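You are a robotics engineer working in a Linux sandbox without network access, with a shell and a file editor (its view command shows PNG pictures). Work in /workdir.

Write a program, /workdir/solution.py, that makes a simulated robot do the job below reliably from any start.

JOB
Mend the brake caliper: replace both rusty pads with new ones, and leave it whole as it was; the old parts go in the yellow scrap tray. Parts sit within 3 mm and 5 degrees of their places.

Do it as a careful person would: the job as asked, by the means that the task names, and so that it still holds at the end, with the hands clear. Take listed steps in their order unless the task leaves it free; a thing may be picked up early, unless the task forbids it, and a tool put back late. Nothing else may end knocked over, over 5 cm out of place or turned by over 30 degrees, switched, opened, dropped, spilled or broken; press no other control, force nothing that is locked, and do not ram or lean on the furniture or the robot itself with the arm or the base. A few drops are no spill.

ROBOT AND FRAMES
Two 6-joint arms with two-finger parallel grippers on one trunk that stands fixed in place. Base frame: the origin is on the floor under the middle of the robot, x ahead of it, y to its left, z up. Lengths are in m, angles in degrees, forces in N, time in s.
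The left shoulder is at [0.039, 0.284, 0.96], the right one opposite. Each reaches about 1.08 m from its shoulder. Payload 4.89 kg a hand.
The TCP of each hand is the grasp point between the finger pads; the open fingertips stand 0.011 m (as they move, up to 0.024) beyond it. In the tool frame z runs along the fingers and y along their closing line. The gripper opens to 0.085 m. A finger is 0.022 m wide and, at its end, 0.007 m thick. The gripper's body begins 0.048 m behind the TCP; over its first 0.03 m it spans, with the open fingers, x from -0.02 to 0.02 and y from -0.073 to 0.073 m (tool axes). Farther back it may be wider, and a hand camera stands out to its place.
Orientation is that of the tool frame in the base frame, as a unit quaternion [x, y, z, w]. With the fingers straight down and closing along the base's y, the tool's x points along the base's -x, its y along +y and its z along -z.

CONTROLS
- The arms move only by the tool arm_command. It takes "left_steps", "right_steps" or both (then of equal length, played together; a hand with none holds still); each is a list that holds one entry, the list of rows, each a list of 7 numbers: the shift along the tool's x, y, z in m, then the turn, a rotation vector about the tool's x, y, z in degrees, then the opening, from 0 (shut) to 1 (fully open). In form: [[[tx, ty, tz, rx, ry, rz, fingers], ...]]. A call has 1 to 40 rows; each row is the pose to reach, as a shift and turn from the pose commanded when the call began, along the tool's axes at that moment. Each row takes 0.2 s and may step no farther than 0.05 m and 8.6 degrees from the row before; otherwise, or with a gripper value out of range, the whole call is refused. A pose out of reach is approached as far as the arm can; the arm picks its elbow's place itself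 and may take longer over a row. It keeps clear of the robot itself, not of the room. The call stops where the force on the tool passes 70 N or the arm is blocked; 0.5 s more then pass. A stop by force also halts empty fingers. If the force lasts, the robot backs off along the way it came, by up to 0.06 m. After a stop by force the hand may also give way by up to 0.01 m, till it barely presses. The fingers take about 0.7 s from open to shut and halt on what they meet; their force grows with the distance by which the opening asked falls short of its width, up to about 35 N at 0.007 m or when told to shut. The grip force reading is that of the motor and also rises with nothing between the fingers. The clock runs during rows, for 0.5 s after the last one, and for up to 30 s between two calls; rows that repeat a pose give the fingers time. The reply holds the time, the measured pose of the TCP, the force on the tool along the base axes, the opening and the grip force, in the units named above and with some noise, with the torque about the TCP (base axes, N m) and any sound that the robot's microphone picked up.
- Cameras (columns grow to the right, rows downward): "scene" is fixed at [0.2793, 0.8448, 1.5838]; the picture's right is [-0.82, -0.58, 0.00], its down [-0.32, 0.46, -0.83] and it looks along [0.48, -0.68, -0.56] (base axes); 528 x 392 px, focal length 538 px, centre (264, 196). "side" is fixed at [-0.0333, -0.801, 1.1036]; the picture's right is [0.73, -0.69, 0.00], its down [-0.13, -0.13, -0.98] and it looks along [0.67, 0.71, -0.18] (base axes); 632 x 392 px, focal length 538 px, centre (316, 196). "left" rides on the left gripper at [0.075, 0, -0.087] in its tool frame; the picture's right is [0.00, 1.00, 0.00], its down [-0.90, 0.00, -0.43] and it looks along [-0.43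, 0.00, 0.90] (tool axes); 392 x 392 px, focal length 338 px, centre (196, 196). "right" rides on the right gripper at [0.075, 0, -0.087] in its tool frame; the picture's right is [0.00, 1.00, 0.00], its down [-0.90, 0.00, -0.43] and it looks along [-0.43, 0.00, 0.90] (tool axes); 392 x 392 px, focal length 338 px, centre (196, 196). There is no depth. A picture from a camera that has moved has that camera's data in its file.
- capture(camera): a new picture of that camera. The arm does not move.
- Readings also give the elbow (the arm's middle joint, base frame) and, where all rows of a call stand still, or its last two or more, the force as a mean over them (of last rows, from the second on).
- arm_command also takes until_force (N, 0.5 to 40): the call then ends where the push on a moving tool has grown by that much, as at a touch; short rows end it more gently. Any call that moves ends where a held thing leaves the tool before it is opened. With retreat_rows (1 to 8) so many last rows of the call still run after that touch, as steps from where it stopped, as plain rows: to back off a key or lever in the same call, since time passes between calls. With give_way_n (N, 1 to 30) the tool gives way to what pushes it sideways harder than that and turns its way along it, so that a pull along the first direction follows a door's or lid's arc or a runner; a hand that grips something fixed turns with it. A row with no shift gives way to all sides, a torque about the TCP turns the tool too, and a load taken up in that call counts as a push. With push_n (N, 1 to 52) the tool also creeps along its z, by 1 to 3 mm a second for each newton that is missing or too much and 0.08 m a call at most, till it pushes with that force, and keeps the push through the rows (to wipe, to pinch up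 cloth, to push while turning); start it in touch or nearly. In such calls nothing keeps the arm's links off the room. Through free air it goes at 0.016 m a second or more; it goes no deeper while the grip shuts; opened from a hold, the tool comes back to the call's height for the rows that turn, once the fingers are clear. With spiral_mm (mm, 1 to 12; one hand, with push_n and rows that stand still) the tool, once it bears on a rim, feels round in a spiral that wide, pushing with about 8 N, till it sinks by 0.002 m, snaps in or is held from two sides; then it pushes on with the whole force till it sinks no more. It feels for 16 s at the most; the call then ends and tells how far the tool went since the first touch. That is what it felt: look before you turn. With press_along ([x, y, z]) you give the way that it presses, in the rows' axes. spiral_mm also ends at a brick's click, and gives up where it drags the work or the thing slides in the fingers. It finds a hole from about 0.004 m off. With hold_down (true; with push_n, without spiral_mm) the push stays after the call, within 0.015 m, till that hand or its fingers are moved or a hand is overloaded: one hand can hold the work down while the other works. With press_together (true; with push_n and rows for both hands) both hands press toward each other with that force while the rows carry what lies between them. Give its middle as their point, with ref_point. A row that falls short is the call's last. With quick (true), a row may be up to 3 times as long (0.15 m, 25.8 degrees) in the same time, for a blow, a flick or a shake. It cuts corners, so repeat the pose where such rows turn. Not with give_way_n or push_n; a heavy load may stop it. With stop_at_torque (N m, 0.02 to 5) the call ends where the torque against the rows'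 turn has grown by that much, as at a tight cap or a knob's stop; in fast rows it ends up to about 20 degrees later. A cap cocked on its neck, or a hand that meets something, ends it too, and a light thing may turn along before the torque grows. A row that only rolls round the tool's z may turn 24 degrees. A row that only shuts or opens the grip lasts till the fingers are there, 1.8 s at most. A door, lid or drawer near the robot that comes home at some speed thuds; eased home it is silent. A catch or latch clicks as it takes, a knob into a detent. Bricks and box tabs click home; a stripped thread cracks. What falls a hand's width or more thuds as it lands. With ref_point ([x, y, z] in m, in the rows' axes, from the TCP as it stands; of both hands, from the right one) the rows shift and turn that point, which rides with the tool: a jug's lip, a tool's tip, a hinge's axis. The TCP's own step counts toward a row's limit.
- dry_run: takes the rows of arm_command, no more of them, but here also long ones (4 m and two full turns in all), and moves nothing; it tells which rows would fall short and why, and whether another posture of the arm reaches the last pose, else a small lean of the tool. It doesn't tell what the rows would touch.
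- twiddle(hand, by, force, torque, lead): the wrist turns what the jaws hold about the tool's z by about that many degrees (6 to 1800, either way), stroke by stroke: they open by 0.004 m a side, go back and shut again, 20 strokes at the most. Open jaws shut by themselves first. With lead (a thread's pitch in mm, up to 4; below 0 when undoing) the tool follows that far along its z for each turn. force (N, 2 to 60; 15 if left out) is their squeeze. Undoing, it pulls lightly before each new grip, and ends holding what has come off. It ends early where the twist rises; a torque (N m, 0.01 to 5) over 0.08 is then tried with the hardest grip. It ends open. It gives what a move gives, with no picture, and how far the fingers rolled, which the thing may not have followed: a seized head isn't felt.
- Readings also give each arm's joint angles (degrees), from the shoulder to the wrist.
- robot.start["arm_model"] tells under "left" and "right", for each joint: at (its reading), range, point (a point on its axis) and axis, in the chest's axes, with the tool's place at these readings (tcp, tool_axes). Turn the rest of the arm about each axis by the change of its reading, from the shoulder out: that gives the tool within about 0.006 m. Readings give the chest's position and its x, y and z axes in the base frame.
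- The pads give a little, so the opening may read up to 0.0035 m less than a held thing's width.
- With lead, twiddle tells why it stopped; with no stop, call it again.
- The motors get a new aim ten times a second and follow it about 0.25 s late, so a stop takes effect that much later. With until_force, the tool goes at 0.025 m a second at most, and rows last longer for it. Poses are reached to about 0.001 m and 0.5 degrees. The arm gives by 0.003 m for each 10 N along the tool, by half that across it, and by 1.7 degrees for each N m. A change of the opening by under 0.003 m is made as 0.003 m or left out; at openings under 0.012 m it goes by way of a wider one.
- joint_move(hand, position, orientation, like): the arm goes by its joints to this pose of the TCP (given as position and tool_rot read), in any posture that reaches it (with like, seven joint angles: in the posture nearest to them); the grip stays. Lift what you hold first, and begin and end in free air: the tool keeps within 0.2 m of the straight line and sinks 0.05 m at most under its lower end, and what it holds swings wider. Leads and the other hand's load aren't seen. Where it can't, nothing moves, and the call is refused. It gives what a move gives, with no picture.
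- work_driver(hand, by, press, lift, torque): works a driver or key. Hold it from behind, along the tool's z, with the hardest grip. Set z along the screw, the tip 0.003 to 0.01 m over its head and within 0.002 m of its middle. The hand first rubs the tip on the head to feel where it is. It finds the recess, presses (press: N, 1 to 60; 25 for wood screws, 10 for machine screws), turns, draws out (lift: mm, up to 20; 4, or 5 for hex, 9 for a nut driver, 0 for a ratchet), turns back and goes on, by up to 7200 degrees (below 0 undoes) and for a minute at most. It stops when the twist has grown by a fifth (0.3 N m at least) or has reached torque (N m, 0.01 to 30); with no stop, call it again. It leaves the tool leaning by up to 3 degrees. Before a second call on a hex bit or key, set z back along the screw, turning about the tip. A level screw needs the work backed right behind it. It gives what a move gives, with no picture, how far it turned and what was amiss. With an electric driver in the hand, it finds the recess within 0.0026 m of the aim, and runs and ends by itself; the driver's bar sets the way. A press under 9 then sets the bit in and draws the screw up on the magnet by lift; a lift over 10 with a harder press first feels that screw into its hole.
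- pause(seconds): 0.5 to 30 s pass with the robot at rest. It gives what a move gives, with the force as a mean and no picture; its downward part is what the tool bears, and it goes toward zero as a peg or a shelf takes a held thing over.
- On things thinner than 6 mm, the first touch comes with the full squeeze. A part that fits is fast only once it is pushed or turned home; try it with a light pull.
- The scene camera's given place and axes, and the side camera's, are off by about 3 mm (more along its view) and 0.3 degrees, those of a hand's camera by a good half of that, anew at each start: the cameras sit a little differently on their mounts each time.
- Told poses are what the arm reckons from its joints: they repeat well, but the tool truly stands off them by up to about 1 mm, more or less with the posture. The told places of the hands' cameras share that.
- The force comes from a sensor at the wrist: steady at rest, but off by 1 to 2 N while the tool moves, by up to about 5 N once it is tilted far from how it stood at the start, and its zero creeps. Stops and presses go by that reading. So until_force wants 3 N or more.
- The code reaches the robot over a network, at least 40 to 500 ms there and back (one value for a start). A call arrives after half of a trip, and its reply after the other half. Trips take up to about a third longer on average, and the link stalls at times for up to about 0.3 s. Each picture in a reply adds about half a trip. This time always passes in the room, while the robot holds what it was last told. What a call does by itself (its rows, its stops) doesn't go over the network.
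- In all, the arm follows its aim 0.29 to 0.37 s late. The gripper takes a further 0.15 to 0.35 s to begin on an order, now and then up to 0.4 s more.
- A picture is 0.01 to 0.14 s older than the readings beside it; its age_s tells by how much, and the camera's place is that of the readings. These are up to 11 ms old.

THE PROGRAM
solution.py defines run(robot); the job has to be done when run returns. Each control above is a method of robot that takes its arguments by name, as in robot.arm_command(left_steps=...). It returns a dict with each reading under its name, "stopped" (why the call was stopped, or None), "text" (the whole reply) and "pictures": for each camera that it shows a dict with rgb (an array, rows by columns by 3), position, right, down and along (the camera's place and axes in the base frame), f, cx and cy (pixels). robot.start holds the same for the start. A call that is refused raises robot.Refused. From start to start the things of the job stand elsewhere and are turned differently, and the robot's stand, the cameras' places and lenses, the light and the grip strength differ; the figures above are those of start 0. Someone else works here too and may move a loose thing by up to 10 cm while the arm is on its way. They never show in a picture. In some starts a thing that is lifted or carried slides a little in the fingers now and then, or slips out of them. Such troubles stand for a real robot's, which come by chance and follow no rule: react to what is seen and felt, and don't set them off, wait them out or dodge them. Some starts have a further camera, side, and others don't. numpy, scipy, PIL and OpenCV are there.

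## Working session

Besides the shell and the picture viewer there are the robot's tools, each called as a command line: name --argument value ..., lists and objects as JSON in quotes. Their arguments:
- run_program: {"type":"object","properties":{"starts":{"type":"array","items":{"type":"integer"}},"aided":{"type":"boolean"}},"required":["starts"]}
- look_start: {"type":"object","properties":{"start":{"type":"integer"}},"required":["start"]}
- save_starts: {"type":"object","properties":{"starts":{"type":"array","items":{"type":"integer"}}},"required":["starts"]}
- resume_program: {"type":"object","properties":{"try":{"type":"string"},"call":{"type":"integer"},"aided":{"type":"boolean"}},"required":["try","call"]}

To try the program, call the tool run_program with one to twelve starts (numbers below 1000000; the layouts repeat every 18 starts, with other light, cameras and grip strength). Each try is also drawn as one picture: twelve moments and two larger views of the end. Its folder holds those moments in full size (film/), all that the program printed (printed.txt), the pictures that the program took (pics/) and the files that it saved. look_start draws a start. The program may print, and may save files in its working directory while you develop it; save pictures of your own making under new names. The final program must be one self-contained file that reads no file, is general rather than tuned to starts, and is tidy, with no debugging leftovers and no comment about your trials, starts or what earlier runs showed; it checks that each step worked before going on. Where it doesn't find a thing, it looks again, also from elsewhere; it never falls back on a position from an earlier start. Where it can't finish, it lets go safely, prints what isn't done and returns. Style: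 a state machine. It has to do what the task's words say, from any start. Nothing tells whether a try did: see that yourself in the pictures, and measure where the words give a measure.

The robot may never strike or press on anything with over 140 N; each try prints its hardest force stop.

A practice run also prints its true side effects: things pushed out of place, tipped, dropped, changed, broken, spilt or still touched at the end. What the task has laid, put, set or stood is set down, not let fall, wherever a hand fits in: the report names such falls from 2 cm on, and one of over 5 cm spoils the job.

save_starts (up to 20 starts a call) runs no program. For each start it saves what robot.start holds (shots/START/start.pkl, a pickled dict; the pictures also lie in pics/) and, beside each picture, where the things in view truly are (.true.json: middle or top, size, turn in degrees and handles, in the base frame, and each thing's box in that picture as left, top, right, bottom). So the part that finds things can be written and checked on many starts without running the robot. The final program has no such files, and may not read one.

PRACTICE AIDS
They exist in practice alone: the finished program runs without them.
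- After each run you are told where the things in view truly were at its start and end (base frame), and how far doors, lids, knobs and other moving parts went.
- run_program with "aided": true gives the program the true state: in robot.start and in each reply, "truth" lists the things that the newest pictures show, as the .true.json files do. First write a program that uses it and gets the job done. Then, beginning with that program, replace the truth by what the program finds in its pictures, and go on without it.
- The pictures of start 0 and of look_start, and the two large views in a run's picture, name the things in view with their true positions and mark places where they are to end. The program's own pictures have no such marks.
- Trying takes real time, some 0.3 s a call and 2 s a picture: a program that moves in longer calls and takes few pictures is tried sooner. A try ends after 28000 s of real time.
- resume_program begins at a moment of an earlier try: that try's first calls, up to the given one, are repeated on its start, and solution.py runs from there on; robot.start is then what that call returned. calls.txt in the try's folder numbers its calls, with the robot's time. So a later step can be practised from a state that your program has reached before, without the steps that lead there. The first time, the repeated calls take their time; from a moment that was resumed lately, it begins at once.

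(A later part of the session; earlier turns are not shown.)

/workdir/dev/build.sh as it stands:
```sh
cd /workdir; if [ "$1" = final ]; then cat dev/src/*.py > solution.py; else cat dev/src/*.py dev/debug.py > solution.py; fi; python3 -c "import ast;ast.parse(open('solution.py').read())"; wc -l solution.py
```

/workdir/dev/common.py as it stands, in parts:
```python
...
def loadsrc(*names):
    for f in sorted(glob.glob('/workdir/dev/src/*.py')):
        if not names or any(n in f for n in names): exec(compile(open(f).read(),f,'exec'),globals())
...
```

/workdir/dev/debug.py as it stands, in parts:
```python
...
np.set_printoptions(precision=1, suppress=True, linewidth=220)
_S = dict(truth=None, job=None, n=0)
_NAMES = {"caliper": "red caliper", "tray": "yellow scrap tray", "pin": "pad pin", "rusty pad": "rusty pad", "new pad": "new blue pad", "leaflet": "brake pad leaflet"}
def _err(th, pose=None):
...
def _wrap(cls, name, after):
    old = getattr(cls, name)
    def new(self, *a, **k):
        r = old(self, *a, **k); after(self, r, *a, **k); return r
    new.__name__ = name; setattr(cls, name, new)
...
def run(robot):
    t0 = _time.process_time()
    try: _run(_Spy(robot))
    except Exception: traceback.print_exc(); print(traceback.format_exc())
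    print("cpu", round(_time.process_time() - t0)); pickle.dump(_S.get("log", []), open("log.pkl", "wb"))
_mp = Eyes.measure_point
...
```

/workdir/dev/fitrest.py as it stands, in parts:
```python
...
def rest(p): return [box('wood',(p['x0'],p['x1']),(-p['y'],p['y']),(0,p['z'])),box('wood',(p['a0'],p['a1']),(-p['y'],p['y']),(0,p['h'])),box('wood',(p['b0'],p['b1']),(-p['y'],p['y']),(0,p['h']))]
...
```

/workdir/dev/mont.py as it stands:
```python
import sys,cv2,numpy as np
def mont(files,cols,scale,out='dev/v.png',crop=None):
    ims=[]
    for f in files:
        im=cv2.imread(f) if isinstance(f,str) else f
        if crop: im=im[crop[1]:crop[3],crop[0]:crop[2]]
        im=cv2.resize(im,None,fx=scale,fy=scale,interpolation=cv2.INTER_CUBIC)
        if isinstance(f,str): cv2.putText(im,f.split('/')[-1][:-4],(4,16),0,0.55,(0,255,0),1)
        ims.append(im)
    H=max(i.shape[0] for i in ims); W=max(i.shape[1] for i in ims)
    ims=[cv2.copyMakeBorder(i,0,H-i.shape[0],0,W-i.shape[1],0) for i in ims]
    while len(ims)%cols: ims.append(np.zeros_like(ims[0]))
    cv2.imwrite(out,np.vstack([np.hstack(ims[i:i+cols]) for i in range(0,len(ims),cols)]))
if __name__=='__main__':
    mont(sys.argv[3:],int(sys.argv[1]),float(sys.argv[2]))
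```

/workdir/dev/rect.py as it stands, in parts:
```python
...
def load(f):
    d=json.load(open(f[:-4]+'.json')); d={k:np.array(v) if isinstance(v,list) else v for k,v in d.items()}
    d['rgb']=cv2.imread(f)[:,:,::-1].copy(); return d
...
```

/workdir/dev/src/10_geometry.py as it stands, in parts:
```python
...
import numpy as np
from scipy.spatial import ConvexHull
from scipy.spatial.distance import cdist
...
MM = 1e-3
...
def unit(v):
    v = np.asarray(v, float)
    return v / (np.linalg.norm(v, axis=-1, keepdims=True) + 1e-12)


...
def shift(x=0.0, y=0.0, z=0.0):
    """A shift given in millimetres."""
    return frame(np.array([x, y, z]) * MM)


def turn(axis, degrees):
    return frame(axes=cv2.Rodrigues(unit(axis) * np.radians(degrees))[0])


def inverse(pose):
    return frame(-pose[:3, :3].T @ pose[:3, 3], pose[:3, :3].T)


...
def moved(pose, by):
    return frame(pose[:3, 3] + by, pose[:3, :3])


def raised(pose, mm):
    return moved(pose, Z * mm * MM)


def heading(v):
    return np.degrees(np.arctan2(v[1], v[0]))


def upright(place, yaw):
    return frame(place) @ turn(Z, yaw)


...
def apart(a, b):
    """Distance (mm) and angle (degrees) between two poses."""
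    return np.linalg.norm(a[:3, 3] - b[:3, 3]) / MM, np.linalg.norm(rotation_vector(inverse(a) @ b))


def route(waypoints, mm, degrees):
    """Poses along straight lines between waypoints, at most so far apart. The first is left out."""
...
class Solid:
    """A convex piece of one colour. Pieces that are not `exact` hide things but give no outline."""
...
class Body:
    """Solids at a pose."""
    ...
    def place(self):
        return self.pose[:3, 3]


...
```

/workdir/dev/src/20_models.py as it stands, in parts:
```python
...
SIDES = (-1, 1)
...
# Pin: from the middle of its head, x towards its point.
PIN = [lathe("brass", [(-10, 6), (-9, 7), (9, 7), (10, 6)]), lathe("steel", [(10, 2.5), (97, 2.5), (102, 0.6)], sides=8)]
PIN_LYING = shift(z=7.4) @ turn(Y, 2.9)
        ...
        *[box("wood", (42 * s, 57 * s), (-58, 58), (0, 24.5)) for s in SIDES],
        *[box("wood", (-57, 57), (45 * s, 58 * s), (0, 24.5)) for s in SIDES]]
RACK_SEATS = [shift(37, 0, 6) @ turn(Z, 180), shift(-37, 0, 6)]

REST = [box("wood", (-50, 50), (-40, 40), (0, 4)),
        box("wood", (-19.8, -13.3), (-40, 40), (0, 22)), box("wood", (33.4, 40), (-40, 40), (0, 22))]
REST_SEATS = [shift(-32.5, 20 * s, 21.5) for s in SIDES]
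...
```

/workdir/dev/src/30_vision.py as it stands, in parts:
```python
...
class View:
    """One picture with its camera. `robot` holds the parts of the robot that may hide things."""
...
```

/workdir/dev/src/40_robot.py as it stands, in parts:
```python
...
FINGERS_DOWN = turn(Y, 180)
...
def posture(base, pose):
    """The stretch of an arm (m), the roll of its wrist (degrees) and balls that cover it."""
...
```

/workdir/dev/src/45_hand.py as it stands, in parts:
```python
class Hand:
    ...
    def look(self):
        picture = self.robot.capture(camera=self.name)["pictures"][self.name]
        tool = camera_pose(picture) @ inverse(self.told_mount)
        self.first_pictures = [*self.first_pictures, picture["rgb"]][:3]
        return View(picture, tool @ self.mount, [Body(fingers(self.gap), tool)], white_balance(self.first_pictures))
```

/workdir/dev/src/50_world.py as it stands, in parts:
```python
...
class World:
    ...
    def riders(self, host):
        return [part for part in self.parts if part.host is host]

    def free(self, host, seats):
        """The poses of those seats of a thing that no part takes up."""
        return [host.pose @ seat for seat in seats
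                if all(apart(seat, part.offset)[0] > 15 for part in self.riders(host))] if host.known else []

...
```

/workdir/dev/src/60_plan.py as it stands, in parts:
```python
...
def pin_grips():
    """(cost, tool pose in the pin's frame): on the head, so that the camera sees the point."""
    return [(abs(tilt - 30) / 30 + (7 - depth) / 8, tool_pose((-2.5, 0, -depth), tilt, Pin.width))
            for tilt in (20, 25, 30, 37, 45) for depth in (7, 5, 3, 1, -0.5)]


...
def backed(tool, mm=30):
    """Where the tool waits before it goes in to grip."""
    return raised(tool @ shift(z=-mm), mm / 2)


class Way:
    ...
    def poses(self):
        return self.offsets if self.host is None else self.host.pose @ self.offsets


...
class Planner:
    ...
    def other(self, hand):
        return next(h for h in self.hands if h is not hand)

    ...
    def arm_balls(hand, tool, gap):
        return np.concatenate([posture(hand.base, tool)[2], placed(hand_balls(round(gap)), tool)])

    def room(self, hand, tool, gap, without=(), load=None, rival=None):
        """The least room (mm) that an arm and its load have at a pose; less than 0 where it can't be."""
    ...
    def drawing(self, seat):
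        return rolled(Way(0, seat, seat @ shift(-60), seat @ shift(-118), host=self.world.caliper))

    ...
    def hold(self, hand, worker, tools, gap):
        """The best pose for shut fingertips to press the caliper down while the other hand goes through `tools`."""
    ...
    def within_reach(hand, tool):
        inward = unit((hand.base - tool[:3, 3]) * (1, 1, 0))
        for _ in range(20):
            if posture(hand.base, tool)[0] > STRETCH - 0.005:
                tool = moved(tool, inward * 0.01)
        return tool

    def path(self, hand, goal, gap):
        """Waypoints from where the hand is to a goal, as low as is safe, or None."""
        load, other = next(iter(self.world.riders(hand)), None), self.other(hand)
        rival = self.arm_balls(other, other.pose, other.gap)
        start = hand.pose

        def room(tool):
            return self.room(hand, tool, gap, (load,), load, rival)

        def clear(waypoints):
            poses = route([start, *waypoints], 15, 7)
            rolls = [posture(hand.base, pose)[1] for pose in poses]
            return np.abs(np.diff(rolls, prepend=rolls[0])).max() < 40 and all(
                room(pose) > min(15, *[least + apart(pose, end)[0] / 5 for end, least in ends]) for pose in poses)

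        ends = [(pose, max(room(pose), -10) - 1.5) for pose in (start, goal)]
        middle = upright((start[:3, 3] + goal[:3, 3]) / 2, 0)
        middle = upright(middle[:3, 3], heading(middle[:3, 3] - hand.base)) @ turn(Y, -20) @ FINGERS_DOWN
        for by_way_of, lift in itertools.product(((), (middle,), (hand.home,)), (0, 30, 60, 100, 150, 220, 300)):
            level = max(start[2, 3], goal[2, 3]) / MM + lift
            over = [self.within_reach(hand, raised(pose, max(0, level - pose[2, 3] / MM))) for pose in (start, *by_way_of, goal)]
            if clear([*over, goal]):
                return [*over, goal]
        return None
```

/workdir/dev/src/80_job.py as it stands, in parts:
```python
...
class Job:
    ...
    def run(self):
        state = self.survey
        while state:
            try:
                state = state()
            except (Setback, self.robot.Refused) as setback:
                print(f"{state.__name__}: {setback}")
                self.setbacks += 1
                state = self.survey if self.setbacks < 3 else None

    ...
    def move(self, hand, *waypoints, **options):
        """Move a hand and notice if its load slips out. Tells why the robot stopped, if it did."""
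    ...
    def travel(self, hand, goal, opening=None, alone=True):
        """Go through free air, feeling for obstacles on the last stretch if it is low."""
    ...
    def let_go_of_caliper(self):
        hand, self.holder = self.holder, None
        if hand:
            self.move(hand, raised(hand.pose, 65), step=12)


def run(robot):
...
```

```bash
cd /workdir && python3 - <<'EOF'
s=open('dev/src/80_job.py').read()
s=s.replace("""        if hand:
            self.move(hand, raised(hand.pose, 65), step=12)
""","""        if hand:
            self.move(hand, raised(hand.pose, 65), step=12)
            self.travel(hand, hand.home, alone=False)
""")
open('dev/src/80_job.py','w').write(s)
s=open('dev/debug.py').read()
s=s.replace('''_S = dict(truth=None, job=None, n=0)''','''_S = dict(truth=None, job=None, n=0, snaps=[])
import builtins as _b
_LOG = open("log.txt", "w")
def _p(*a): _b.print(*a, file=_LOG, flush=True)
def print(*a):
    _b.print(f"#{_S['n']}", *a); _p("!!", f"#{_S['n']}", *a); j = _S["job"]
    if j: _S["snaps"].append(dict(n=_S["n"], things=[(t.name, getattr(t.host, "name", None), t.offset) for t in j.world.fixtures + j.world.parts], hands=[(h.name, h.base, h.home, h.pose, h.gap) for h in j.hands]))''')
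head,tail=s.split('_NAMES =',1)
tail=tail.replace('print(','_p(').replace('traceback._p(','traceback.print_exc(').replace('traceback.print_exc(); _p(traceback.format_exc())','print(traceback.format_exc()[-900:])')
tail=tail.replace('''pickle.dump(_S.get("log", []), open("log.pkl", "wb"))''','''pickle.dump(_S.get("log", []), open("log.pkl", "wb")); pickle.dump(_S["snaps"], open("snaps.pkl", "wb"))''')
tail+='''_wrap(Job, "__init__", lambda self, r, robot: _S.update(job=self))
'''
open('dev/debug.py','w').write(head+'_NAMES ='+tail)
EOF
cat >> dev/debug.py <<'EOF'
_br = Job.bring
def _bring(self, hand, part, targets, *a):
    way = _br(self, hand, part, targets, *a)
    if isinstance(part, Pin) and way.host is self.world.caliper:
        back = hand.pose; seat = inverse(self.world.caliper.pose) @ way.poses[0]
        self.move(hand, back @ part.offset @ shift(-25) @ inverse(part.offset), raised(back @ part.offset @ shift(-25) @ inverse(part.offset), -24), step=12)
        self.eyes.look(hand); _p("   lowlook")
        self.move(hand, back @ part.offset @ shift(-25) @ inverse(part.offset), back, step=12)
    return way
Job.bring = _bring
EOF
grep -n "traceback" dev/debug.py; sed -i 's/self.setbacks < 3/self.setbacks < 4/' dev/src/80_job.py; bash dev/build.sh
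```

```text
4:import pickle, time as _time, traceback
65:    except Exception: print(traceback.format_exc()[-900:])
1386 solution.py
```

run_program --starts '[1,2,3,4,5,6,7,8]' --aided true

```text
start 1: the program ran to its end; ended at 337 s after 143 calls; force stops 0; side effects: none; picture: runs/009_start1/film.png
truly, at the start (base frame, m): red caliper middle [0.903, -0.129, 0.784], turned -109.0 degrees; new blue pad middle [0.842, 0.09, 0.787], turned -90.0 degrees; new blue pad middle [0.778, 0.09, 0.787], turned 90.0 degrees; pad pin middle [0.905, -0.102, 0.82], turned -109.0 degrees; pad pin middle [0.888, -0.151, 0.82], turned -109.0 degrees; rusty pad middle [0.924, -0.137, 0.807], turned -109.0 degrees; rusty pad middle [0.882, -0.122, 0.807], turned 71.0 degrees; scrap top [0.703, -0.13, 0.744], turned -90.0 degrees; yellow scrap tray middle [0.703, -0.13, 0.754], turned -90.0 degrees
truly, at the end (base frame, m): red caliper middle [0.903, -0.129, 0.784], turned -109.0 degrees; new blue pad middle [0.922, -0.135, 0.807], turned -109.0 degrees; new blue pad middle [0.886, -0.123, 0.807], turned 71.0 degrees; pad pin middle [0.817, -0.32, 0.761], turned -90.0 degrees; pad pin middle [0.888, -0.152, 0.82], turned -109.0 degrees; rusty pad middle [0.703, -0.084, 0.748], turned 180.0 degrees; rusty pad middle [0.702, -0.19, 0.748], turned 180.0 degrees; scrap top [0.703, -0.13, 0.744], turned -90.0 degrees; yellow scrap tray middle [0.703, -0.13, 0.754], turned -90.0 degrees; brake pad leaflet middle [1.188, -0.121, 0.873], turned -90.0 degrees
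#30 draw_pin: no clear path
#142 push_pin: no clear path
#143 survey: no clear path
#143 survey: no clear path

start 2: the program ran to its end; ended at 364 s after 164 calls; force stops 0; side effects: none; picture: runs/009_start2/film.png
truly, at the start (base frame, m): red caliper middle [0.896, -0.055, 0.784], turned -69.0 degrees; new blue pad middle [0.842, 0.14, 0.787], turned -90.0 degrees; new blue pad middle [0.778, 0.14, 0.787], turned 90.0 degrees; pad pin middle [0.88, -0.033, 0.82], turned -69.0 degrees; pad pin middle [0.898, -0.082, 0.82], turned -69.0 degrees; rusty pad middle [0.917, -0.047, 0.807], turned -69.0 degrees; rusty pad middle [0.874, -0.063, 0.807], turned 111.0 degrees; scrap top [0.703, -0.08, 0.744], turned -90.0 degrees; yellow scrap tray middle [0.703, -0.08, 0.754], turned -90.0 degrees
truly, at the end (base frame, m): red caliper middle [0.896, -0.055, 0.784], turned -69.0 degrees; new blue pad middle [0.915, -0.048, 0.807], turned -69.0 degrees; new blue pad middle [0.878, -0.062, 0.807], turned 111.0 degrees; pad pin middle [0.881, -0.033, 0.82], turned -69.0 degrees; pad pin middle [0.899, -0.082, 0.82], turned -69.0 degrees; rusty pad middle [0.702, -0.034, 0.748], turned -180.0 degrees; rusty pad middle [0.703, -0.128, 0.748], turned 0.0 degrees; scrap top [0.703, -0.08, 0.744], turned -90.0 degrees
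#164 Both pads are changed.

start 3: the program ran to its end; ended at 77 s after 32 calls; force stops 0; side effects: none; picture: runs/009_start3/film.png
truly, at the start (base frame, m): red caliper middle [0.871, -0.117, 0.784], turned -94.0 degrees; new blue pad middle [0.842, 0.14, 0.787], turned -90.0 degrees; new blue pad middle [0.778, 0.14, 0.787], turned 90.0 degrees; pad pin middle [0.866, -0.09, 0.82], turned -94.0 degrees; pad pin middle [0.862, -0.142, 0.82], turned -94.0 degrees; rusty pad middle [0.894, -0.118, 0.807], turned -94.0 degrees; rusty pad middle [0.849, -0.115, 0.807], turned 86.0 degrees; scrap top [0.703, -0.08, 0.744], turned -90.0 degrees; yellow scrap tray middle [0.703, -0.08, 0.754], turned -90.0 degrees
truly, at the end (base frame, m): red caliper middle [0.871, -0.117, 0.784], turned -94.0 degrees; new blue pad middle [0.842, 0.14, 0.787], turned -90.0 degrees; new blue pad middle [0.778, 0.14, 0.787], turned 90.0 degrees; pad pin middle [0.866, -0.09, 0.82], turned -94.0 degrees; pad pin middle [0.816, -0.311, 0.762], turned -90.0 degrees; rusty pad middle [0.894, -0.119, 0.807], turned -94.0 degrees; rusty pad middle [0.849, -0.115, 0.807], turned 86.0 degrees; scrap top [0.703, -0.08, 0.744], turned -90.0 degrees; yellow scrap tray middle [0.703, -0.08, 0.754], turned -90.0 degrees; brake pad leaflet middle [1.145, -0.003, 0.873], turned -85.0 degrees
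#32 draw_pin: no clear path
#32 survey: no clear path
#32 survey: no clear path
#32 survey: no clear path

start 4: the program ran to its end; ended at 344 s after 134 calls; force stops 0; side effects: bp caliper is still touched; picture: runs/009_start4/film.png
truly, at the start (base frame, m): red caliper middle [0.874, 0.115, 0.784], turned -17.0 degrees; new blue pad middle [0.66, 0.042, 0.787], turned 0.0 degrees; new blue pad middle [0.66, -0.022, 0.787], turned 180.0 degrees; pad pin middle [0.847, 0.116, 0.82], turned -17.0 degrees; pad pin middle [0.897, 0.101, 0.82], turned -17.0 degrees; rusty pad middle [0.881, 0.137, 0.807], turned -17.0 degrees; rusty pad middle [0.867, 0.094, 0.807], turned 163.0 degrees; scrap top [0.88, -0.097, 0.744], turned 0.0 degrees; brake pad leaflet middle [0.831, 0.365, 0.873], turned 5.0 degrees; yellow scrap tray middle [0.88, -0.097, 0.754], turned 0.0 degrees
truly, at the end (base frame, m): red caliper middle [0.874, 0.115, 0.784], turned -17.0 degrees; new blue pad middle [0.88, 0.134, 0.807], turned -17.0 degrees; new blue pad middle [0.869, 0.097, 0.807], turned 163.0 degrees; pad pin middle [0.662, 0.19, 0.745], turned 0.0 degrees; pad pin middle [0.725, 0.186, 0.745], turned 0.0 degrees; rusty pad middle [0.927, -0.098, 0.748], turned 180.0 degrees; rusty pad middle [0.832, -0.098, 0.748], turned 0.0 degrees; scrap top [0.88, -0.097, 0.744], turned 0.0 degrees; yellow scrap tray middle [0.88, -0.097, 0.754], turned 0.0 degrees; brake pad leaflet middle [0.831, 0.365, 0.873], turned 5.0 degrees
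#23 draw_pin: no clear path
#51 draw_pin: no clear path
#65 draw_pin: the pin isn't where it should be
#134 push_pin: no clear path

start 5: the program ran to its end; ended at 122 s after 48 calls; force stops 0; side effects: none; picture: runs/009_start5/film.png
truly, at the start (base frame, m): red caliper middle [0.901, -0.158, 0.784], turned -120.0 degrees; new blue pad middle [0.842, 0.09, 0.787], turned -90.0 degrees; new blue pad middle [0.778, 0.09, 0.787], turned 90.0 degrees; pad pin middle [0.907, -0.132, 0.82], turned -120.0 degrees; pad pin middle [0.881, -0.177, 0.82], turned -120.0 degrees; rusty pad middle [0.92, -0.17, 0.807], turned -120.0 degrees; rusty pad middle [0.881, -0.147, 0.807], turned 60.0 degrees; scrap top [0.703, -0.13, 0.744], turned -90.0 degrees; yellow scrap tray middle [0.703, -0.13, 0.754], turned -90.0 degrees
truly, at the end (base frame, m): red caliper middle [0.901, -0.158, 0.784], turned -120.0 degrees; new blue pad middle [0.842, 0.09, 0.787], turned -90.0 degrees; new blue pad middle [0.778, 0.09, 0.787], turned 90.0 degrees; pad pin middle [0.907, -0.132, 0.82], turned -120.0 degrees; pad pin middle [0.881, -0.177, 0.82], turned -120.0 degrees; rusty pad middle [0.92, -0.17, 0.807], turned -120.0 degrees; rusty pad middle [0.881, -0.147, 0.807], turned 60.0 degrees; scrap top [0.703, -0.13, 0.744], turned -90.0 degrees; yellow scrap tray middle [0.703, -0.13, 0.754], turned -90.0 degrees; brake pad leaflet middle [1.167, -0.12, 0.873], turned -87.0 degrees
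#12 draw_pin: no clear path
#24 draw_pin: no clear path
#36 draw_pin: no clear path
#48 draw_pin: no clear path

start 6: the program ran to its end; ended at 450 s after 168 calls; force stops 0; side effects: none; picture: runs/009_start6/film.png
truly, at the start (base frame, m): red caliper middle [0.904, -0.179, 0.784], turned -57.0 degrees; new blue pad middle [0.842, 0.14, 0.787], turned -90.0 degrees; new blue pad middle [0.778, 0.14, 0.787], turned 90.0 degrees; pad pin middle [0.884, -0.161, 0.82], turned -57.0 degrees; pad pin middle [0.912, -0.205, 0.82], turned -57.0 degrees; rusty pad middle [0.923, -0.167, 0.807], turned -57.0 degrees; rusty pad middle [0.885, -0.191, 0.807], turned 123.0 degrees; scrap top [0.703, -0.08, 0.744], turned -90.0 degrees; yellow scrap tray middle [0.703, -0.08, 0.754], turned -90.0 degrees
truly, at the end (base frame, m): red caliper middle [0.909, -0.178, 0.784], turned -57.0 degrees; new blue pad middle [0.926, -0.167, 0.807], turned -57.0 degrees; new blue pad middle [0.893, -0.188, 0.807], turned 124.0 degrees; pad pin middle [0.889, -0.16, 0.82], turned -57.0 degrees; pad pin middle [0.918, -0.204, 0.82], turned -57.0 degrees; rusty pad middle [0.703, -0.034, 0.748], turned -180.0 degrees; rusty pad middle [0.703, -0.129, 0.748], turned -1.0 degrees; scrap top [0.703, -0.08, 0.744], turned -90.0 degrees
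#168 Both pads are changed.

start 7: the program ran to its end; ended at 77 s after 32 calls; force stops 0; side effects: none; picture: runs/009_start7/film.png
truly, at the start (base frame, m): red caliper middle [0.896, -0.087, 0.784], turned -61.0 degrees; new blue pad middle [0.842, 0.14, 0.787], turned -90.0 degrees; new blue pad middle [0.778, 0.14, 0.787], turned 90.0 degrees; pad pin middle [0.878, -0.067, 0.82], turned -61.0 degrees; pad pin middle [0.902, -0.113, 0.82], turned -61.0 degrees; rusty pad middle [0.916, -0.076, 0.807], turned -61.0 degrees; rusty pad middle [0.877, -0.098, 0.807], turned 119.0 degrees; scrap top [0.703, -0.08, 0.744], turned -90.0 degrees; yellow scrap tray middle [0.703, -0.08, 0.754], turned -90.0 degrees
truly, at the end (base frame, m): red caliper middle [0.897, -0.087, 0.784], turned -61.0 degrees; new blue pad middle [0.842, 0.14, 0.787], turned -90.0 degrees; new blue pad middle [0.778, 0.14, 0.787], turned 90.0 degrees; pad pin middle [0.878, -0.068, 0.82], turned -61.0 degrees; pad pin middle [0.816, -0.31, 0.761], turned -90.0 degrees; rusty pad middle [0.916, -0.076, 0.807], turned -61.0 degrees; rusty pad middle [0.877, -0.098, 0.807], turned 119.0 degrees; scrap top [0.703, -0.08, 0.744], turned -90.0 degrees; yellow scrap tray middle [0.703, -0.08, 0.754], turned -90.0 degrees; brake pad leaflet middle [1.184, -0.044, 0.873], turned -92.0 degrees
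#32 draw_pin: no clear path
#32 survey: no clear path
#32 survey: no clear path
#32 survey: no clear path

start 8: the program ran to its end; ended at 437 s after 184 calls; force stops 0; side effects: none; picture: runs/009_start8/film.png
truly, at the start (base frame, m): red caliper middle [0.895, -0.107, 0.784], turned -103.0 degrees; new blue pad middle [0.842, 0.09, 0.787], turned -90.0 degrees; new blue pad middle [0.778, 0.09, 0.787], turned 90.0 degrees; pad pin middle [0.894, -0.08, 0.82], turned -103.0 degrees; pad pin middle [0.883, -0.131, 0.82], turned -103.0 degrees; rusty pad middle [0.917, -0.112, 0.807], turned -103.0 degrees; rusty pad middle [0.873, -0.102, 0.807], turned 77.0 degrees; scrap top [0.703, -0.13, 0.744], turned -90.0 degrees; yellow scrap tray middle [0.703, -0.13, 0.754], turned -90.0 degrees
truly, at the end (base frame, m): red caliper middle [0.9, -0.107, 0.784], turned -103.0 degrees; new blue pad middle [0.919, -0.111, 0.807], turned -103.0 degrees; new blue pad middle [0.881, -0.103, 0.807], turned 77.0 degrees; pad pin middle [0.897, -0.08, 0.82], turned -102.0 degrees; pad pin middle [0.887, -0.131, 0.82], turned -103.0 degrees; rusty pad middle [0.703, -0.18, 0.748], turned 180.0 degrees; rusty pad middle [0.703, -0.068, 0.748], turned 0.0 degrees; scrap top [0.703, -0.13, 0.744], turned -90.0 degrees
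#30 draw_pin: no clear path
#142 push_pin: no clear path
#184 Both pads are changed.
```

```bash
cd /workdir && cat >> dev/common.py <<'EOF'
class FakeHand:
    def __init__(s,n,base,home,pose,gap): s.name,s.base,s.home,s.pose,s.gap=n,base,home,pose,gap; s.side=np.sign(base[1])
def loadsnap(d,k=0):
    sn=pickle.load(open(f'/workdir/runs/{d}/snaps.pkl','rb'))[k]; w=World(); H=[FakeHand(*h) for h in sn['hands']]
    by={x.name:x for x in w.fixtures+H}
    for t,(n,host,off) in zip(w.fixtures+w.parts,sn['things']): t.host,t.offset=by.get(host),off
    return w,H,Planner(w,H)
EOF
cat > dev/t.py <<'EOF'
exec(open('dev/common.py').read()); loadsrc()
np.set_printoptions(precision=1,suppress=True,linewidth=200)
for d,k in (('009_start1',0),('009_start1',1),('009_start3',0),('009_start4',0),('009_start4',1),('009_start4',3),('009_start5',0),('009_start7',0),('009_start8',0)):
    w,H,P=loadsnap(d,k); print(d,k)
    for h in H:
        o=P.other(h); rival=P.arm_balls(o,o.pose,o.gap)
        print('  ',h.name,(inverse(w.caliper.pose)@h.pose)[:3,3]/MM,'gap',round(h.gap),'home',round(apart(h.pose,h.home)[0]),'st %.3f roll %.0f'%posture(h.base,h.pose)[:2],'room %.0f rival %.0f'%(P.room(h,h.pose,h.gap),P.room(h,h.pose,h.gap,rival=rival)),'path home',P.path(h,h.home,h.gap) is not None)
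EOF
python3 dev/t.py; for s in 1 4 5; do grep -B6 "no clear" runs/009_start$s/log.txt | cut -c1-150 | head -9; done
```

```text
009_start1 0
   right [ -79.8 -273.    80.7] gap 28 home 415 st 0.456 roll -7 room 30 rival 30 path home True
   left [-4.2 66.6 93.3] gap 0 home 710 st 0.763 roll 47 room 1 rival 1 path home True
009_start1 1
   right [-74.7 -25.5 144.7] gap 28 home 510 st 0.635 roll 32 room 30 rival 30 path home True
   left [-4.6 66.5 93.6] gap 0 home 711 st 0.765 roll 47 room 2 rival 2 path home False
009_start3 0
   right [-81.2  26.1 133.9] gap 28 home 517 st 0.609 roll 20 room 29 rival -14 path home False
   left [ 21.6  58.5 141.1] gap 0 home 673 st 0.757 roll 8 room 30 rival -18 path home False
009_start4 0
   right [-185.7  -26.2   98.9] gap 14 home 575 st 0.679 roll -62 room 0 rival 0 path home True
   left [ 0.8 61.1 94.7] gap 0 home 526 st 0.600 roll -10 room 1 rival 1 path home True
009_start4 1
   right [-185.1   26.   100.2] gap 14 home 552 st 0.639 roll -61 room 0 rival 0 path home True
   left [ 1.4 54.7 94.6] gap 0 home 531 st 0.647 roll 10 room 1 rival 1 path home True
009_start4 3
   right [-90.3 -26.1 161.5] gap 85 home 622 st 0.744 roll -56 room 30 rival 30 path home True
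   left [ 2.3 60.9 94.5] gap 0 home 525 st 0.600 roll -10 room 1 rival 1 path home True
009_start5 0
   right [-83.3 -25.4 135.9] gap 28 home 503 st 0.639 roll 44 room 30 rival 30 path home True
   left [-663.7  232.1  379.6] gap 85 home 1 st 0.481 roll 14 room 30 rival 30 path home True
009_start7 0
   right [-82.2  26.  133.6] gap 28 home 518 st 0.601 roll -15 room 29 rival 7 path home False
   left [  0.8  60.3 140.7] gap 0 home 635 st 0.720 roll 9 room 30 rival 8 path home False
009_start8 0
   right [ -94.5 -282.3   83.2] gap 28 home 416 st 0.458 roll -7 room 30 rival 30 path home True
   left [-2.5 64.5 95.2] gap 0 home 686 st 0.755 roll 49 room 2 rival 2 path home True
 #26 see pin rest q0.94 
  #27 64s r {'until_force': 3} F[0.7 1.5 0.6] gap 14.0 stopped in row 20 (right hand): the force on the tool changed by as mu
   release at [ 0.1  0.  -2.4]
 #30 see pin q0.68 err [ 0.2 -1.7 -0.6] yaw 0.0/0 tilt 0.1/90 in pin rest [-36.7 -20.3  20.7] [0. 0. 0.]
== #30 draw_pin
 plan pin right tip [-2.5  0.  -7. ] t30 cost 0.0 0.0
!! #30 draw_pin: no clear path
--
  #139 329s r {'until_force': 35} F[-26.    5.6   0.8] gap 13.5 
 #18 see caliper q0.87 err [ 0.7 -1.   0.6] yaw 72.7/73 tilt 0.2/0
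 #19 see caliper q0.87 err [ 0.7 -1.   0.6] yaw 72.7/73 tilt 0.2/0
 #19 see pin q0.62 err [ 0.8 -0.8  0.2] yaw 72.7/73 tilt 0.2/90 in caliper [-52.5 -26.1  80. ] [ 0. -0.  0.]
  #20 48s r {'until_force': 8} F[-0.3 -1.   0. ] gap 28.3 
  #22 53s r {'until_force': 40} F[-0.6 -0.8 -0.5] gap 13.9 
  #23 56s r {'until_force': 40} F[-0.7 -0.7 -0.2] gap 13.9 
!! #23 draw_pin: no clear path
--
 #46 see caliper q0.84 err [ 1.1 -0.9  0.5] yaw 73.3/73 tilt 0.3/0
 #8 see leaflet q0.58 
 #8 see pin rest q0.89 
== #8 draw_pin
 plan pin right tip [-2.5  0.  -7. ] t30 cost 0.0 0.0
  #11 26s r {'until_force': 10} F[-0.9  0.8  0.4] gap 27.5 
 #12 see caliper q0.80 err [ 0.6 -0.9 -0.2] yaw -30.7/-30 tilt 0.1/0
!! #12 draw_pin: no clear path
--
 #20 see leaflet q0.57 
```

```bash
cd /workdir && for s in 1 2 3 4 6 7 8; do echo "-- $s"; grep -E "hand |point|FAILED|release|until_force': (35|7)|slipped" runs/009_start$s/log.txt | sed -E 's/stopped in row ([0-9]+).*/STOP\1/; s/until_force/uf/; s/  +/ /g' | grep -vE "release" | cut -c1-110 | awk 'NR<=22' ; done | head -120
```

```text
-- 1
 #26 hand pin q0.67 tip [-6.4 -0. -6.2] t30.0 err [ 5.3 -0.9 -2.1] yaw 0.2/0 tilt 0.3/90
 #59 hand pin q0.67 tip [-6.5 0. -6.4] t30.0 err [ 4.7 -1.4 -1.9] yaw 0.0/0 tilt 0.1/90
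 #73 hand rusty pad q0.90 tip [ 3.2 -0.1 70.8] t27.8 err [ 1.3 -0.2 -2.4] yaw 88.9/-90 tilt 75.0/75
 #86 hand rusty pad q0.82 tip [-4.2 -0. 70.6] t26.9 err [-1.5 0.4 -0.3] yaw 90.2/-90 tilt 74.0/75
 #98 hand new pad q0.79 tip [-2.7 -0.2 71.4] t31.0 err [-1. 1.3 -2.1] yaw 160.5/-20 tilt 3.0/0
 #100 248s r {'uf': 7} F[ 1.1 0.5 -1. ] gap 24.0 STOP20
 #110 hand new pad q0.94 tip [ 3.7 0.2 70. ] t27.2 err [ 2. -1.5 -1.1] yaw -18.7/161 tilt 1.2/1
 #112 273s r {'uf': 7} F[ 0.3 1. -1. ] gap 24.0 STOP20
 #133 hand pin q0.82 tip [-2.6 -0. -7.2] t30.0 err [ 1.9 -1.2 -1.4] yaw -19.4/-19 tilt 0.2/90
 point True t24.8 err [ 1.9 -1.2 2.6] yaw -19.3/-19 tilt 5.3/90
 #135 hand pin q0.43 tip [-6.4 -0. -5.7] t30.0 err [ 5.7 -0.8 -2.4] yaw -19.4/-19 tilt 0.2/90
 #138 325s r {'uf': 7} F[-0.2 1. -1. ] gap 14.0 
 #139 329s r {'uf': 35} F[-26. 5.6 0.8] gap 13.5 
-- 2
 #26 hand pin q0.62 tip [-6.4 -0.1 -6.6] t30.0 err [ 6.5 -0.1 -2.1] yaw -0.2/0 tilt 0.2/89
 #48 hand pin q0.71 tip [-6.5 0. -6.8] t30.0 err [ 6.4 -0.8 -2.7] yaw -0.1/0 tilt 0.3/90
 #62 hand rusty pad q0.93 tip [ 5.1 -0.1 69.8] t27.5 err [ 0.9 0.2 -0.1] yaw -90.5/90 tilt 74.7/75
 #75 hand rusty pad q0.84 tip [-4.8 -0.2 70.2] t27.8 err [-1.4 0.4 -0.7] yaw 88.6/-90 tilt 75.0/75
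 #87 hand new pad q0.76 tip [-2.1 0.1 70.5] t30.1 err [-0.9 0.2 -0.9] yaw -159.3/21 tilt 2.4/0
 #89 206s r {'uf': 7} F[ 0. 0. -1.2] gap 24.0 STOP20
 #100 hand new pad q0.88 tip [ 4.7 -0.1 69.5] t27.4 err [ 1.3 -0.4 -0.6] yaw 20.4/-159 tilt 0.6/1
 #102 232s r {'uf': 7} F[0.1 0.1 0.3] gap 24.0 STOP20
 #122 hand pin q0.71 tip [-2.7 0. -7.3] t30.0 err [ 1.9 -0.2 -1.5] yaw 20.0/20 tilt 0.3/90
 point True t25.4 err [ 1.9 -0.2 2.1] yaw 20.0/20 tilt 4.4/90
 #124 hand pin q0.39 tip [-6.5 0. -6. ] t30.0 err [ 4.9 -0.2 -2.8] yaw 20.0/20 tilt 0.3/90
 #127 279s r {'uf': 7} F[-1.1 0.3 -0.7] gap 14.1 
 #128 284s r {'uf': 35} F[-25.2 -7.8 0.8] gap 14.1 
 #151 hand pin q0.83 tip [-2.3 -0. -6.2] t30.0 err [ 2.1 -0.9 -2.5] yaw 20.7/21 tilt 0.4/91
 point True t24.0 err [ 2.1 -0.9 2.1] yaw 20.6/21 tilt 5.6/91
 #153 hand pin q0.40 tip [-6.1 0. -5.3] t30.0 err [ 6.1 -0.2 -3.4] yaw 20.7/21 tilt 0.4/91
 #156 340s r {'uf': 7} F[-1.3 -0.5 -0.3] gap 13.6 
 #157 344s r {'uf': 35} F[-27. -11.7 0.3] gap 13.6 
-- 3
 #26 hand pin q0.66 tip [-6.3 -0. -5.6] t30.0 err [ 5.3 0.5 -2.9] yaw 0.2/0 tilt 0.2/90
-- 4
 #33 hand pin q0.52 tip [-6.3 -0. 0.1] t30.0 err [ 4. -1.4 -1.1] yaw 90.1/90 tilt 2.9/87
 #61 hand pin q0.29 FAILED tip [-2.5 0. -1. ] t30.0 err [-0.8 -0.7 -0.2] yaw 90.2/90 tilt 2.8/86
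 #65 see pin q0.00 FAILED err [-0.4 -2.8 0.1] yaw 89.7/90 tilt 2.9/87
 #82 hand rusty pad q0.88 tip [ 3.8 -0. 72.5] t42.4 err [1.7 1.3 0.6] yaw -89.7/90 tilt 75.2/75
 #95 hand rusty pad q0.60 tip [-4.5 -0.1 72.4] t41.6 err [-0.8 -0.9 0.5] yaw 89.8/-91 tilt 74.8/74
 #107 hand new pad q0.77 tip [-4.4 -0. 72.1] t42.6 err [-0.6 1.4 0.9] yaw -106.5/73 tilt 0.2/1
 #109 291s r {'uf': 7} F[ 0. -1.6 -0.8] gap 24.0 STOP20
 #120 hand new pad q0.93 tip [ 5.2 -0.1 70. ] t27.5 err [ 1.2 -0.5 -0.2] yaw 73.4/-107 tilt 0.7/0
 #122 320s r {'uf': 7} F[-0.3 -0.6 -1.9] gap 24.0 STOP20
-- 6
 #26 hand pin q0.58 tip [-6.4 0.1 -6.7] t30.0 err [ 5. -0.9 -2. ] yaw 0.2/1 tilt 0.2/89
 #48 hand pin q0.66 tip [-6.3 0.1 -6. ] t30.0 err [ 3.9 -0.9 -2.4] yaw 0.2/1 tilt 0.4/90
 #62 hand rusty pad q0.92 tip [ 3.8 0.6 69.8] t27.2 err [ 1.1 -1. -0.8] yaw -88.9/90 tilt 74.1/75
 #75 hand rusty pad q0.84 tip [-4.4 -0.6 70.2] t27.8 err [-0.9 0.7 -0.3] yaw 89.9/-90 tilt 74.3/74
 #87 hand new pad q0.80 tip [-2.6 -0.3 80.4] t29.9 err [-0.8 0.9 -1.3] yaw -147.1/33 tilt 1.9/0
 #89 hand new pad q0.82 tip [-2.9 -0.3 80.9] t30.1 err [-0.4 0.3 -1.1] yaw -147.1/33 tilt 0.4/2
 #91 253s r {'uf': 7} F[-1.8 3.1 -2.6] gap 23.5 STOP19
 #102 hand new pad q0.94 tip [ 5.6 0.4 78.5] t27.7 err [ 0.7 -1.4 -0.8] yaw 32.5/-147 tilt 0.2/0
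 #104 hand new pad q0.95 tip [ 5.5 0.4 78.9] t27.8 err [ 0.5 -1.1 -1.7] yaw 32.5/-147 tilt 0.2/0
 #106 290s r {'uf': 7} F[-2.6 2.9 -0.2] gap 23.9 STOP20
 #126 hand pin q0.75 tip [-2.5 0.1 -7. ] t30.0 err [ 1.4 0.1 -0.9] yaw 32.4/33 tilt 0.4/91
 point True t25.8 err [1.4 0.1 2.4] yaw 32.4/33 tilt 4.6/91
 #128 hand pin q0.82 tip [-2.6 0.1 -7.1] t30.0 err [ 1.6 -0.3 -1.1] yaw 32.4/33 tilt 0.4/91
 #131 348s r {'uf': 7} F[-3.1 0.8 -2.3] gap 14.1 
 #132 353s r {'uf': 35} F[ 0.7 1.5 -2.7] gap 14.1 STOP17
 #155 hand pin q0.75 tip [-2.7 0.1 -8.1] t30.0 err [ 0.1 0. -1.5] yaw 33.5/34 tilt 0.1/91
 point True t26.4 err [0. 0. 1.4] yaw 33.6/34 tilt 3.6/91
 #157 hand pin q0.65 tip [-2.8 0.1 -8.5] t30.0 err [ 0.4 -0.8 -1.5] yaw 33.6/34 tilt 0.4/91
 #160 421s r {'uf': 7} F[-4.2 -0.2 -2.3] gap 13.7 
 #161 426s r {'uf': 35} F[-28.3 -13.2 -1. ] gap 13.7 
-- 7
 #26 hand pin q0.57 tip [-6.5 0. -6.5] t30.0 err [ 4.9 -0.4 -0.4] yaw -0.4/0 tilt 0.2/89
-- 8
 #26 hand pin q0.57 tip [-6.5 -0. -6.9] t30.0 err [ 6. 0.6 -1. ] yaw -0.3/0 tilt 0.1/89
 #59 hand pin q0.58 tip [-6.3 -0. -6.1] t30.0 err [ 5.6 0.5 -2.1] yaw 0.0/0 tilt 0.2/89
 #73 hand rusty pad q0.93 tip [ 4. -0.4 69.7] t27.7 err [ 1. 0.9 -0.5] yaw -90.0/90 tilt 74.9/75
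 #86 hand rusty pad q0.79 tip [-2.3 0.2 70.1] t30.2 err [-1.8 -0.4 -0.9] yaw 91.2/-90 tilt 77.5/75
 #98 hand new pad q0.91 tip [ 3.9 -0. 70.1] t27.4 err [ 0.7 0.1 -1.2] yaw -13.2/167 tilt 0.7/0
 #100 245s r {'uf': 7} F[-1.4 -2.8 3.1] gap 24.0 STOP20
 #110 hand new pad q0.78 tip [-2.8 -0.2 70.1] t30.4 err [-0.3 -0.6 -0.7] yaw 167.3/-13 tilt 2.0/1
 #112 269s r {'uf': 7} F[-1. -2.2 2.6] gap 24.0 STOP20
 #133 hand pin q0.71 tip [-2.6 -0. -7.2] t30.0 err [ 1.1 0.6 -0.7] yaw -12.8/-13 tilt 0.3/90
 point True t24.0 err [1.3 0.6 4. ] yaw -12.8/-13 tilt 6.1/90
 #135 hand pin q0.30 FAILED tip [-2.6 -0. -7.2] t30.0 err [ 1.9 0.4 -0.7] yaw -12.8/-13 tilt 0.3/90
 #138 321s r {'uf': 7} F[-4.5 -2. 2.9] gap 13.6 
 #139 326s r {'uf': 35} F[ 1.6 -2.7 2.3] gap 13.6 STOP17
 #171 hand pin q0.62 tip [-2.7 -0. -8. ] t30.0 err [ 2.3 0.3 -1.3] yaw -12.4/-13 tilt 0.3/90
 point True t24.4 err [2.4 0.3 3. ] yaw -12.4/-13 tilt 5.7/90
 #173 hand pin q0.31 tip [ 1.1 -0. -8.9] t30.0 err [-1.8 0.4 0.3] yaw -12.8/-13 tilt 0.0/90
 #176 412s r {'uf': 7} F[-0.6 -1.2 2.1] gap 13.6 STOP12
 #177 416s r {'uf': 35} F[ 4.6 -0.3 1.3] gap 13.6 STOP18
```

```bash
cd /workdir && cat >> dev/common.py <<'EOF'
def loadlog(d):
    out=[]
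    for n,tag,q,pose,solids,views,others in pickle.load(open(f'/workdir/runs/{d}/log.pkl','rb')):
        V=[View(dict(rgb=rgb,f=338.,cx=196,cy=196) if len(rest)==0 else dict(rgb=rgb,**rest[0]),p,[Body([Solid(c,P/MM,e) for c,P,e in so],bp) for so,bp in rob]) for rgb,p,rob,*rest in views]
        out.append(dict(n=n,tag=tag,q=q,pose=pose,solids=solids,views=V,others=others))
    return out
EOF
cat runs/009_start1/pics/000_right.json; cat dev/mont.py
cat > dev/t.py <<'EOF'
exec(open('dev/common.py').read()); loadsrc()
ims=[]
for d,ns in (('009_start1',(26,133,135)),('009_start4',(33,61)),('009_start6',(126,128)),('009_start8',(26,171,173))):
    for e in loadlog(d):
        if e['tag']=='hand pin' and e['n'] in ns:
            v=e['views'][0]; im=cv2.resize((255*(v.rgb[:,:,::-1]/255)**0.75).astype(np.uint8),None,fx=3,fy=3,interpolation=cv2.INTER_CUBIC)
            ims.append(im[3*170:3*330,3*156:3*236])
mont(ims,5,1)
EOF
python3 dev/t.py
```

```text
{"position": [0.5367, -0.3475, 1.1272], "right": [0.0036, 1.0, -0.0018], "down": [0.9035, -0.0026, 0.4285], "along": [0.4285, -0.0032, -0.9035], "f": 338.0, "cx": 196.0, "cy": 196.0, "age_s": 0.045}import sys,cv2,numpy as np
def mont(files,cols,scale,out='dev/v.png',crop=None):
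    ims=[]
    for f in files:
        im=cv2.imread(f) if isinstance(f,str) else f
        if crop: im=im[crop[1]:crop[3],crop[0]:crop[2]]
        im=cv2.resize(im,None,fx=scale,fy=scale,interpolation=cv2.INTER_CUBIC)
        if isinstance(f,str): cv2.putText(im,f.split('/')[-1][:-4],(4,16),0,0.55,(0,255,0),1)
        ims.append(im)
    H=max(i.shape[0] for i in ims); W=max(i.shape[1] for i in ims)
    ims=[cv2.copyMakeBorder(i,0,H-i.shape[0],0,W-i.shape[1],0) for i in ims]
    while len(ims)%cols: ims.append(np.zeros_like(ims[0]))
    cv2.imwrite(out,np.vstack([np.hstack(ims[i:i+cols]) for i in range(0,len(ims),cols)]))
if __name__=='__main__':
    mont(sys.argv[3:],int(sys.argv[1]),float(sys.argv[2]))
```

View /workdir/dev/v.png

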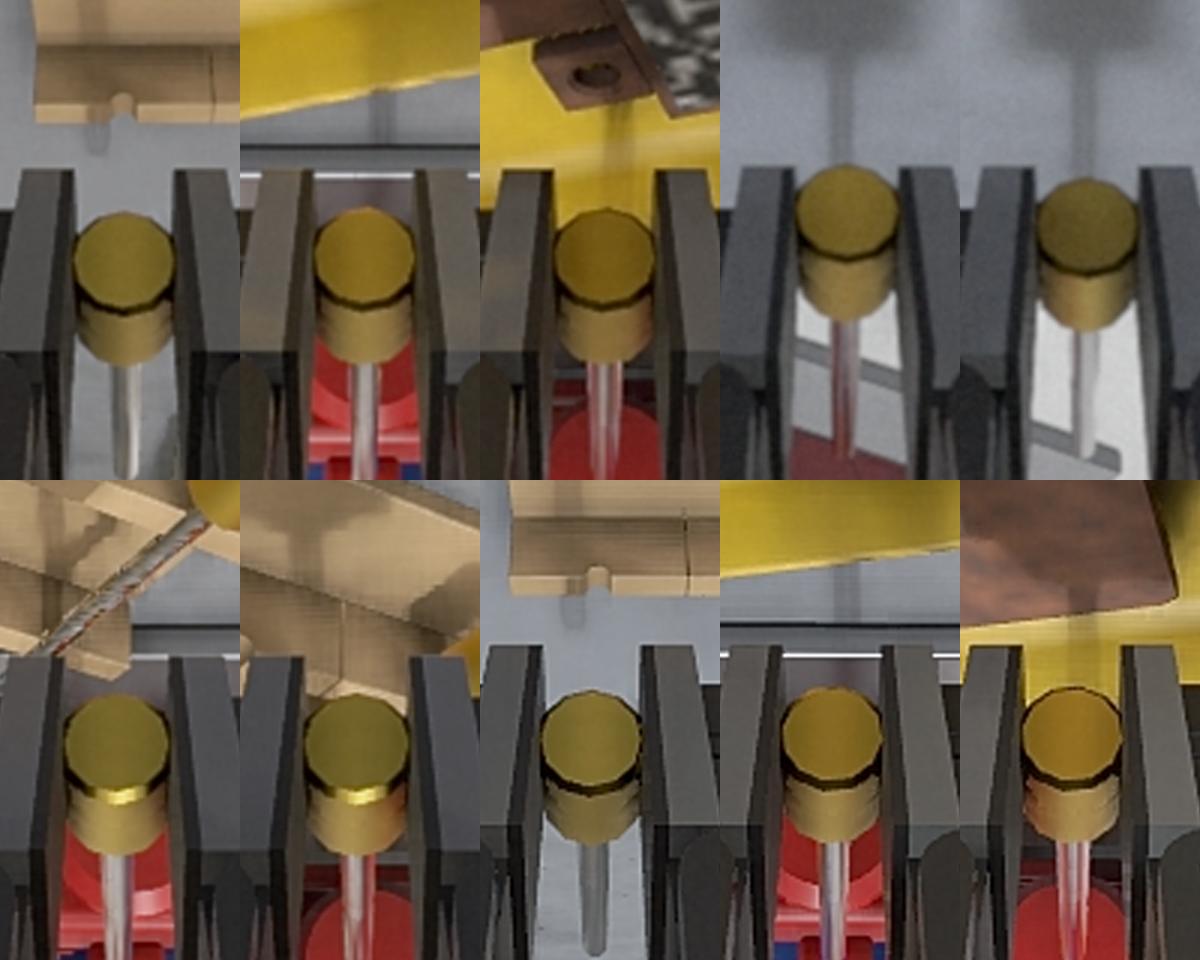

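```bash
cd /workdir && python3 - <<'EOF'
s=open('dev/src/10_geometry.py').read()
s=s.replace("from scipy.spatial import ConvexHull","from scipy.sparse.csgraph import dijkstra\nfrom scipy.spatial import ConvexHull")
open('dev/src/10_geometry.py','w').write(s)

s=open('dev/src/20_models.py').read()
s=s.replace('[(-10, 6), (-9, 7), (9, 7), (10, 6)]','[(-10, 5.9), (-9, 6.8), (9, 6.8), (10, 5.9)]').replace("for s in SIDES]]\n\n\n\ndef sheet","for s in SIDES]]\n\n\ndef sheet")
open('dev/src/20_models.py','w').write(s)

s=open('dev/src/60_plan.py').read()
s=s[:s.index("    def path(self")]+'''    def stops(self, hand, goal, level):
        """Poses that a path may go by: around its two ends, above them and between them."""
        ends = [hand.pose, goal]
        stops = [*ends, hand.home]
        for end in ends:
            back, aside = unit((hand.base - end[:3, 3]) * (1, 1, 0)), unit((end - self.other(hand).pose)[:3, 3] * (1, 1, 0))
            stops += [moved(end, unit(way) * far) for way in (Z, -end[:3, 2], Z + 2 * back, Z + 2 * aside) for far in (0.03, 0.09, 0.2)]
        between = (ends[0] + ends[1])[:3, 3] / 2
        ends.append(upright(between, heading(between - hand.base)) @ turn(Y, -20) @ FINGERS_DOWN)
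        stops += [moved(end, Z * max(0, level + more - end[2, 3])) for end in ends for more in (0, 0.06, 0.15, 0.27)]
        return stops[:2] + [self.within_reach(hand, stop) for stop in stops[2:]]

    def path(self, hand, goal, gap):
        """Waypoints to a goal that keep over the things and clear of the other arm, or None."""
        load, other = self.world.load(hand), self.other(hand)
        rival = self.arm_balls(other, other.pose, other.gap)
        level = self.world.table.place[2] + (0.2 if isinstance(load, Pad) else 0.16)
        stops = self.stops(hand, goal, level)
        tight = [(end, self.room(hand, end, gap, (load,), load, rival) - 1.5) for end in stops[:2]]

        def clear(a, b, margin, growth):
            poses = route([a, b], 15, 7)
            rolls = [posture(hand.base, pose)[1] for pose in (a, *poses)]
            return np.abs(np.diff(rolls)).max() < 40 and all(
                self.room(hand, pose, gap, (load,), load, rival)
                > min(margin, *[max(room, -60) + growth * apart(pose, end)[0] for end, room in tight]) for pose in poses[::-1])

        places = np.array(stops)[:, :3, 3]
        low = np.maximum(0, level - np.minimum.outer(places[:, 2], places[:, 2]))
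        lengths = cdist(places, places) + 40 * low * cdist(places[:, :2], places[:, :2]) + 0.02
        lengths += [[apart(a, b)[1] * MM for b in stops] for a in stops]
        for margin, growth in ((15, 0.2), (8, 0.08), (3, 0.02)):
            costs, checked = lengths.copy(), set()
            while True:
                total, after = dijkstra(costs, indices=1, return_predecessors=True)
                if np.isinf(total[0]):
                    break
                order = [0]
                while order[-1] != 1:
                    order.append(after[order[-1]])
                for a, b in set(zip(order, order[1:])) - checked:
                    if not clear(stops[a], stops[b], margin, growth):
                        costs[a, b] = costs[b, a] = np.inf
                        break
                    checked.add((a, b))
                else:
                    return [stops[k] for k in order[1:]]
        return None
'''
open('dev/src/60_plan.py','w').write(s)

s=open('dev/src/50_world.py').read()
s=s.replace('''    def free(self, host''','''    def load(self, hand):
        return next(iter(self.riders(hand)), None)

    def free(self, host''')
open('dev/src/50_world.py','w').write(s)
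EOF
cat > dev/t.py <<'EOF'
exec(open('dev/common.py').read()); loadsrc()
np.set_printoptions(precision=0,suppress=True,linewidth=200)
for d,k in (('009_start1',1),('009_start3',0),('009_start4',0),('009_start7',0)):
    w,H,P=loadsnap(d,k); print(d,k)
    for h in H:
        t0=time.time(); p=P.path(h,h.home,h.gap); print('  ',h.name,round(time.time()-t0,1),None if p is None else [(q-h.pose)[:3,3]/MM for q in p])
w,H,P=loadsnap('009_start5',0); r,l=H
for far in (0,1):
    T=[p@pin_grips()[10][1] for p in P.drawing(w.pins[0].pose)[0].poses]
    if far: r.pose=raised(T[-1],25)
    ho=P.hold(l,r,[*T,backed(T[0]),r.pose],28); t0=time.time(); p=P.path(l,raised(ho,30),0); print(far,round(time.time()-t0,1),None if p is None else [(q-ho)[:3,3]/MM for q in p])
EOF
python3 dev/t.py
```

```text
009_start1 1
   right 0.4 [array([ 0.,  0., 17.]), array([-375., -250.,  237.])]
   left 0.5 [array([ 0.,  0., 90.]), array([-472.,  446.,  288.])]
009_start3 0
   right 0.8 [array([-24., -11.,  13.]), array([-73., -34.,  40.]), array([-343., -296.,  248.])]
   left 1.3 [array([52., 31., 40.]), array([-448.,  440.,  241.])]
009_start4 0
   right 0.4 [array([ 0.,  0., 61.]), array([-395., -310.,  281.])]
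   left 0.4 [array([ 0.,  0., 65.]), array([-367.,  246.,  285.])]
009_start7 0
   right 0.6 [array([-17., -21.,  13.]), array([-51., -62.,  40.]), array([-362., -277.,  246.])]
   left 0.2 [array([ 0.,  0., 20.]), array([-419.,  413.,  239.])]
0 0.3 [array([-23.,  69.,  83.]), array([-8., 23., 48.]), array([ 0.,  0., 30.])]
1 0.2 [array([ 0.,  0., 74.]), array([ 0.,  0., 30.])]
```

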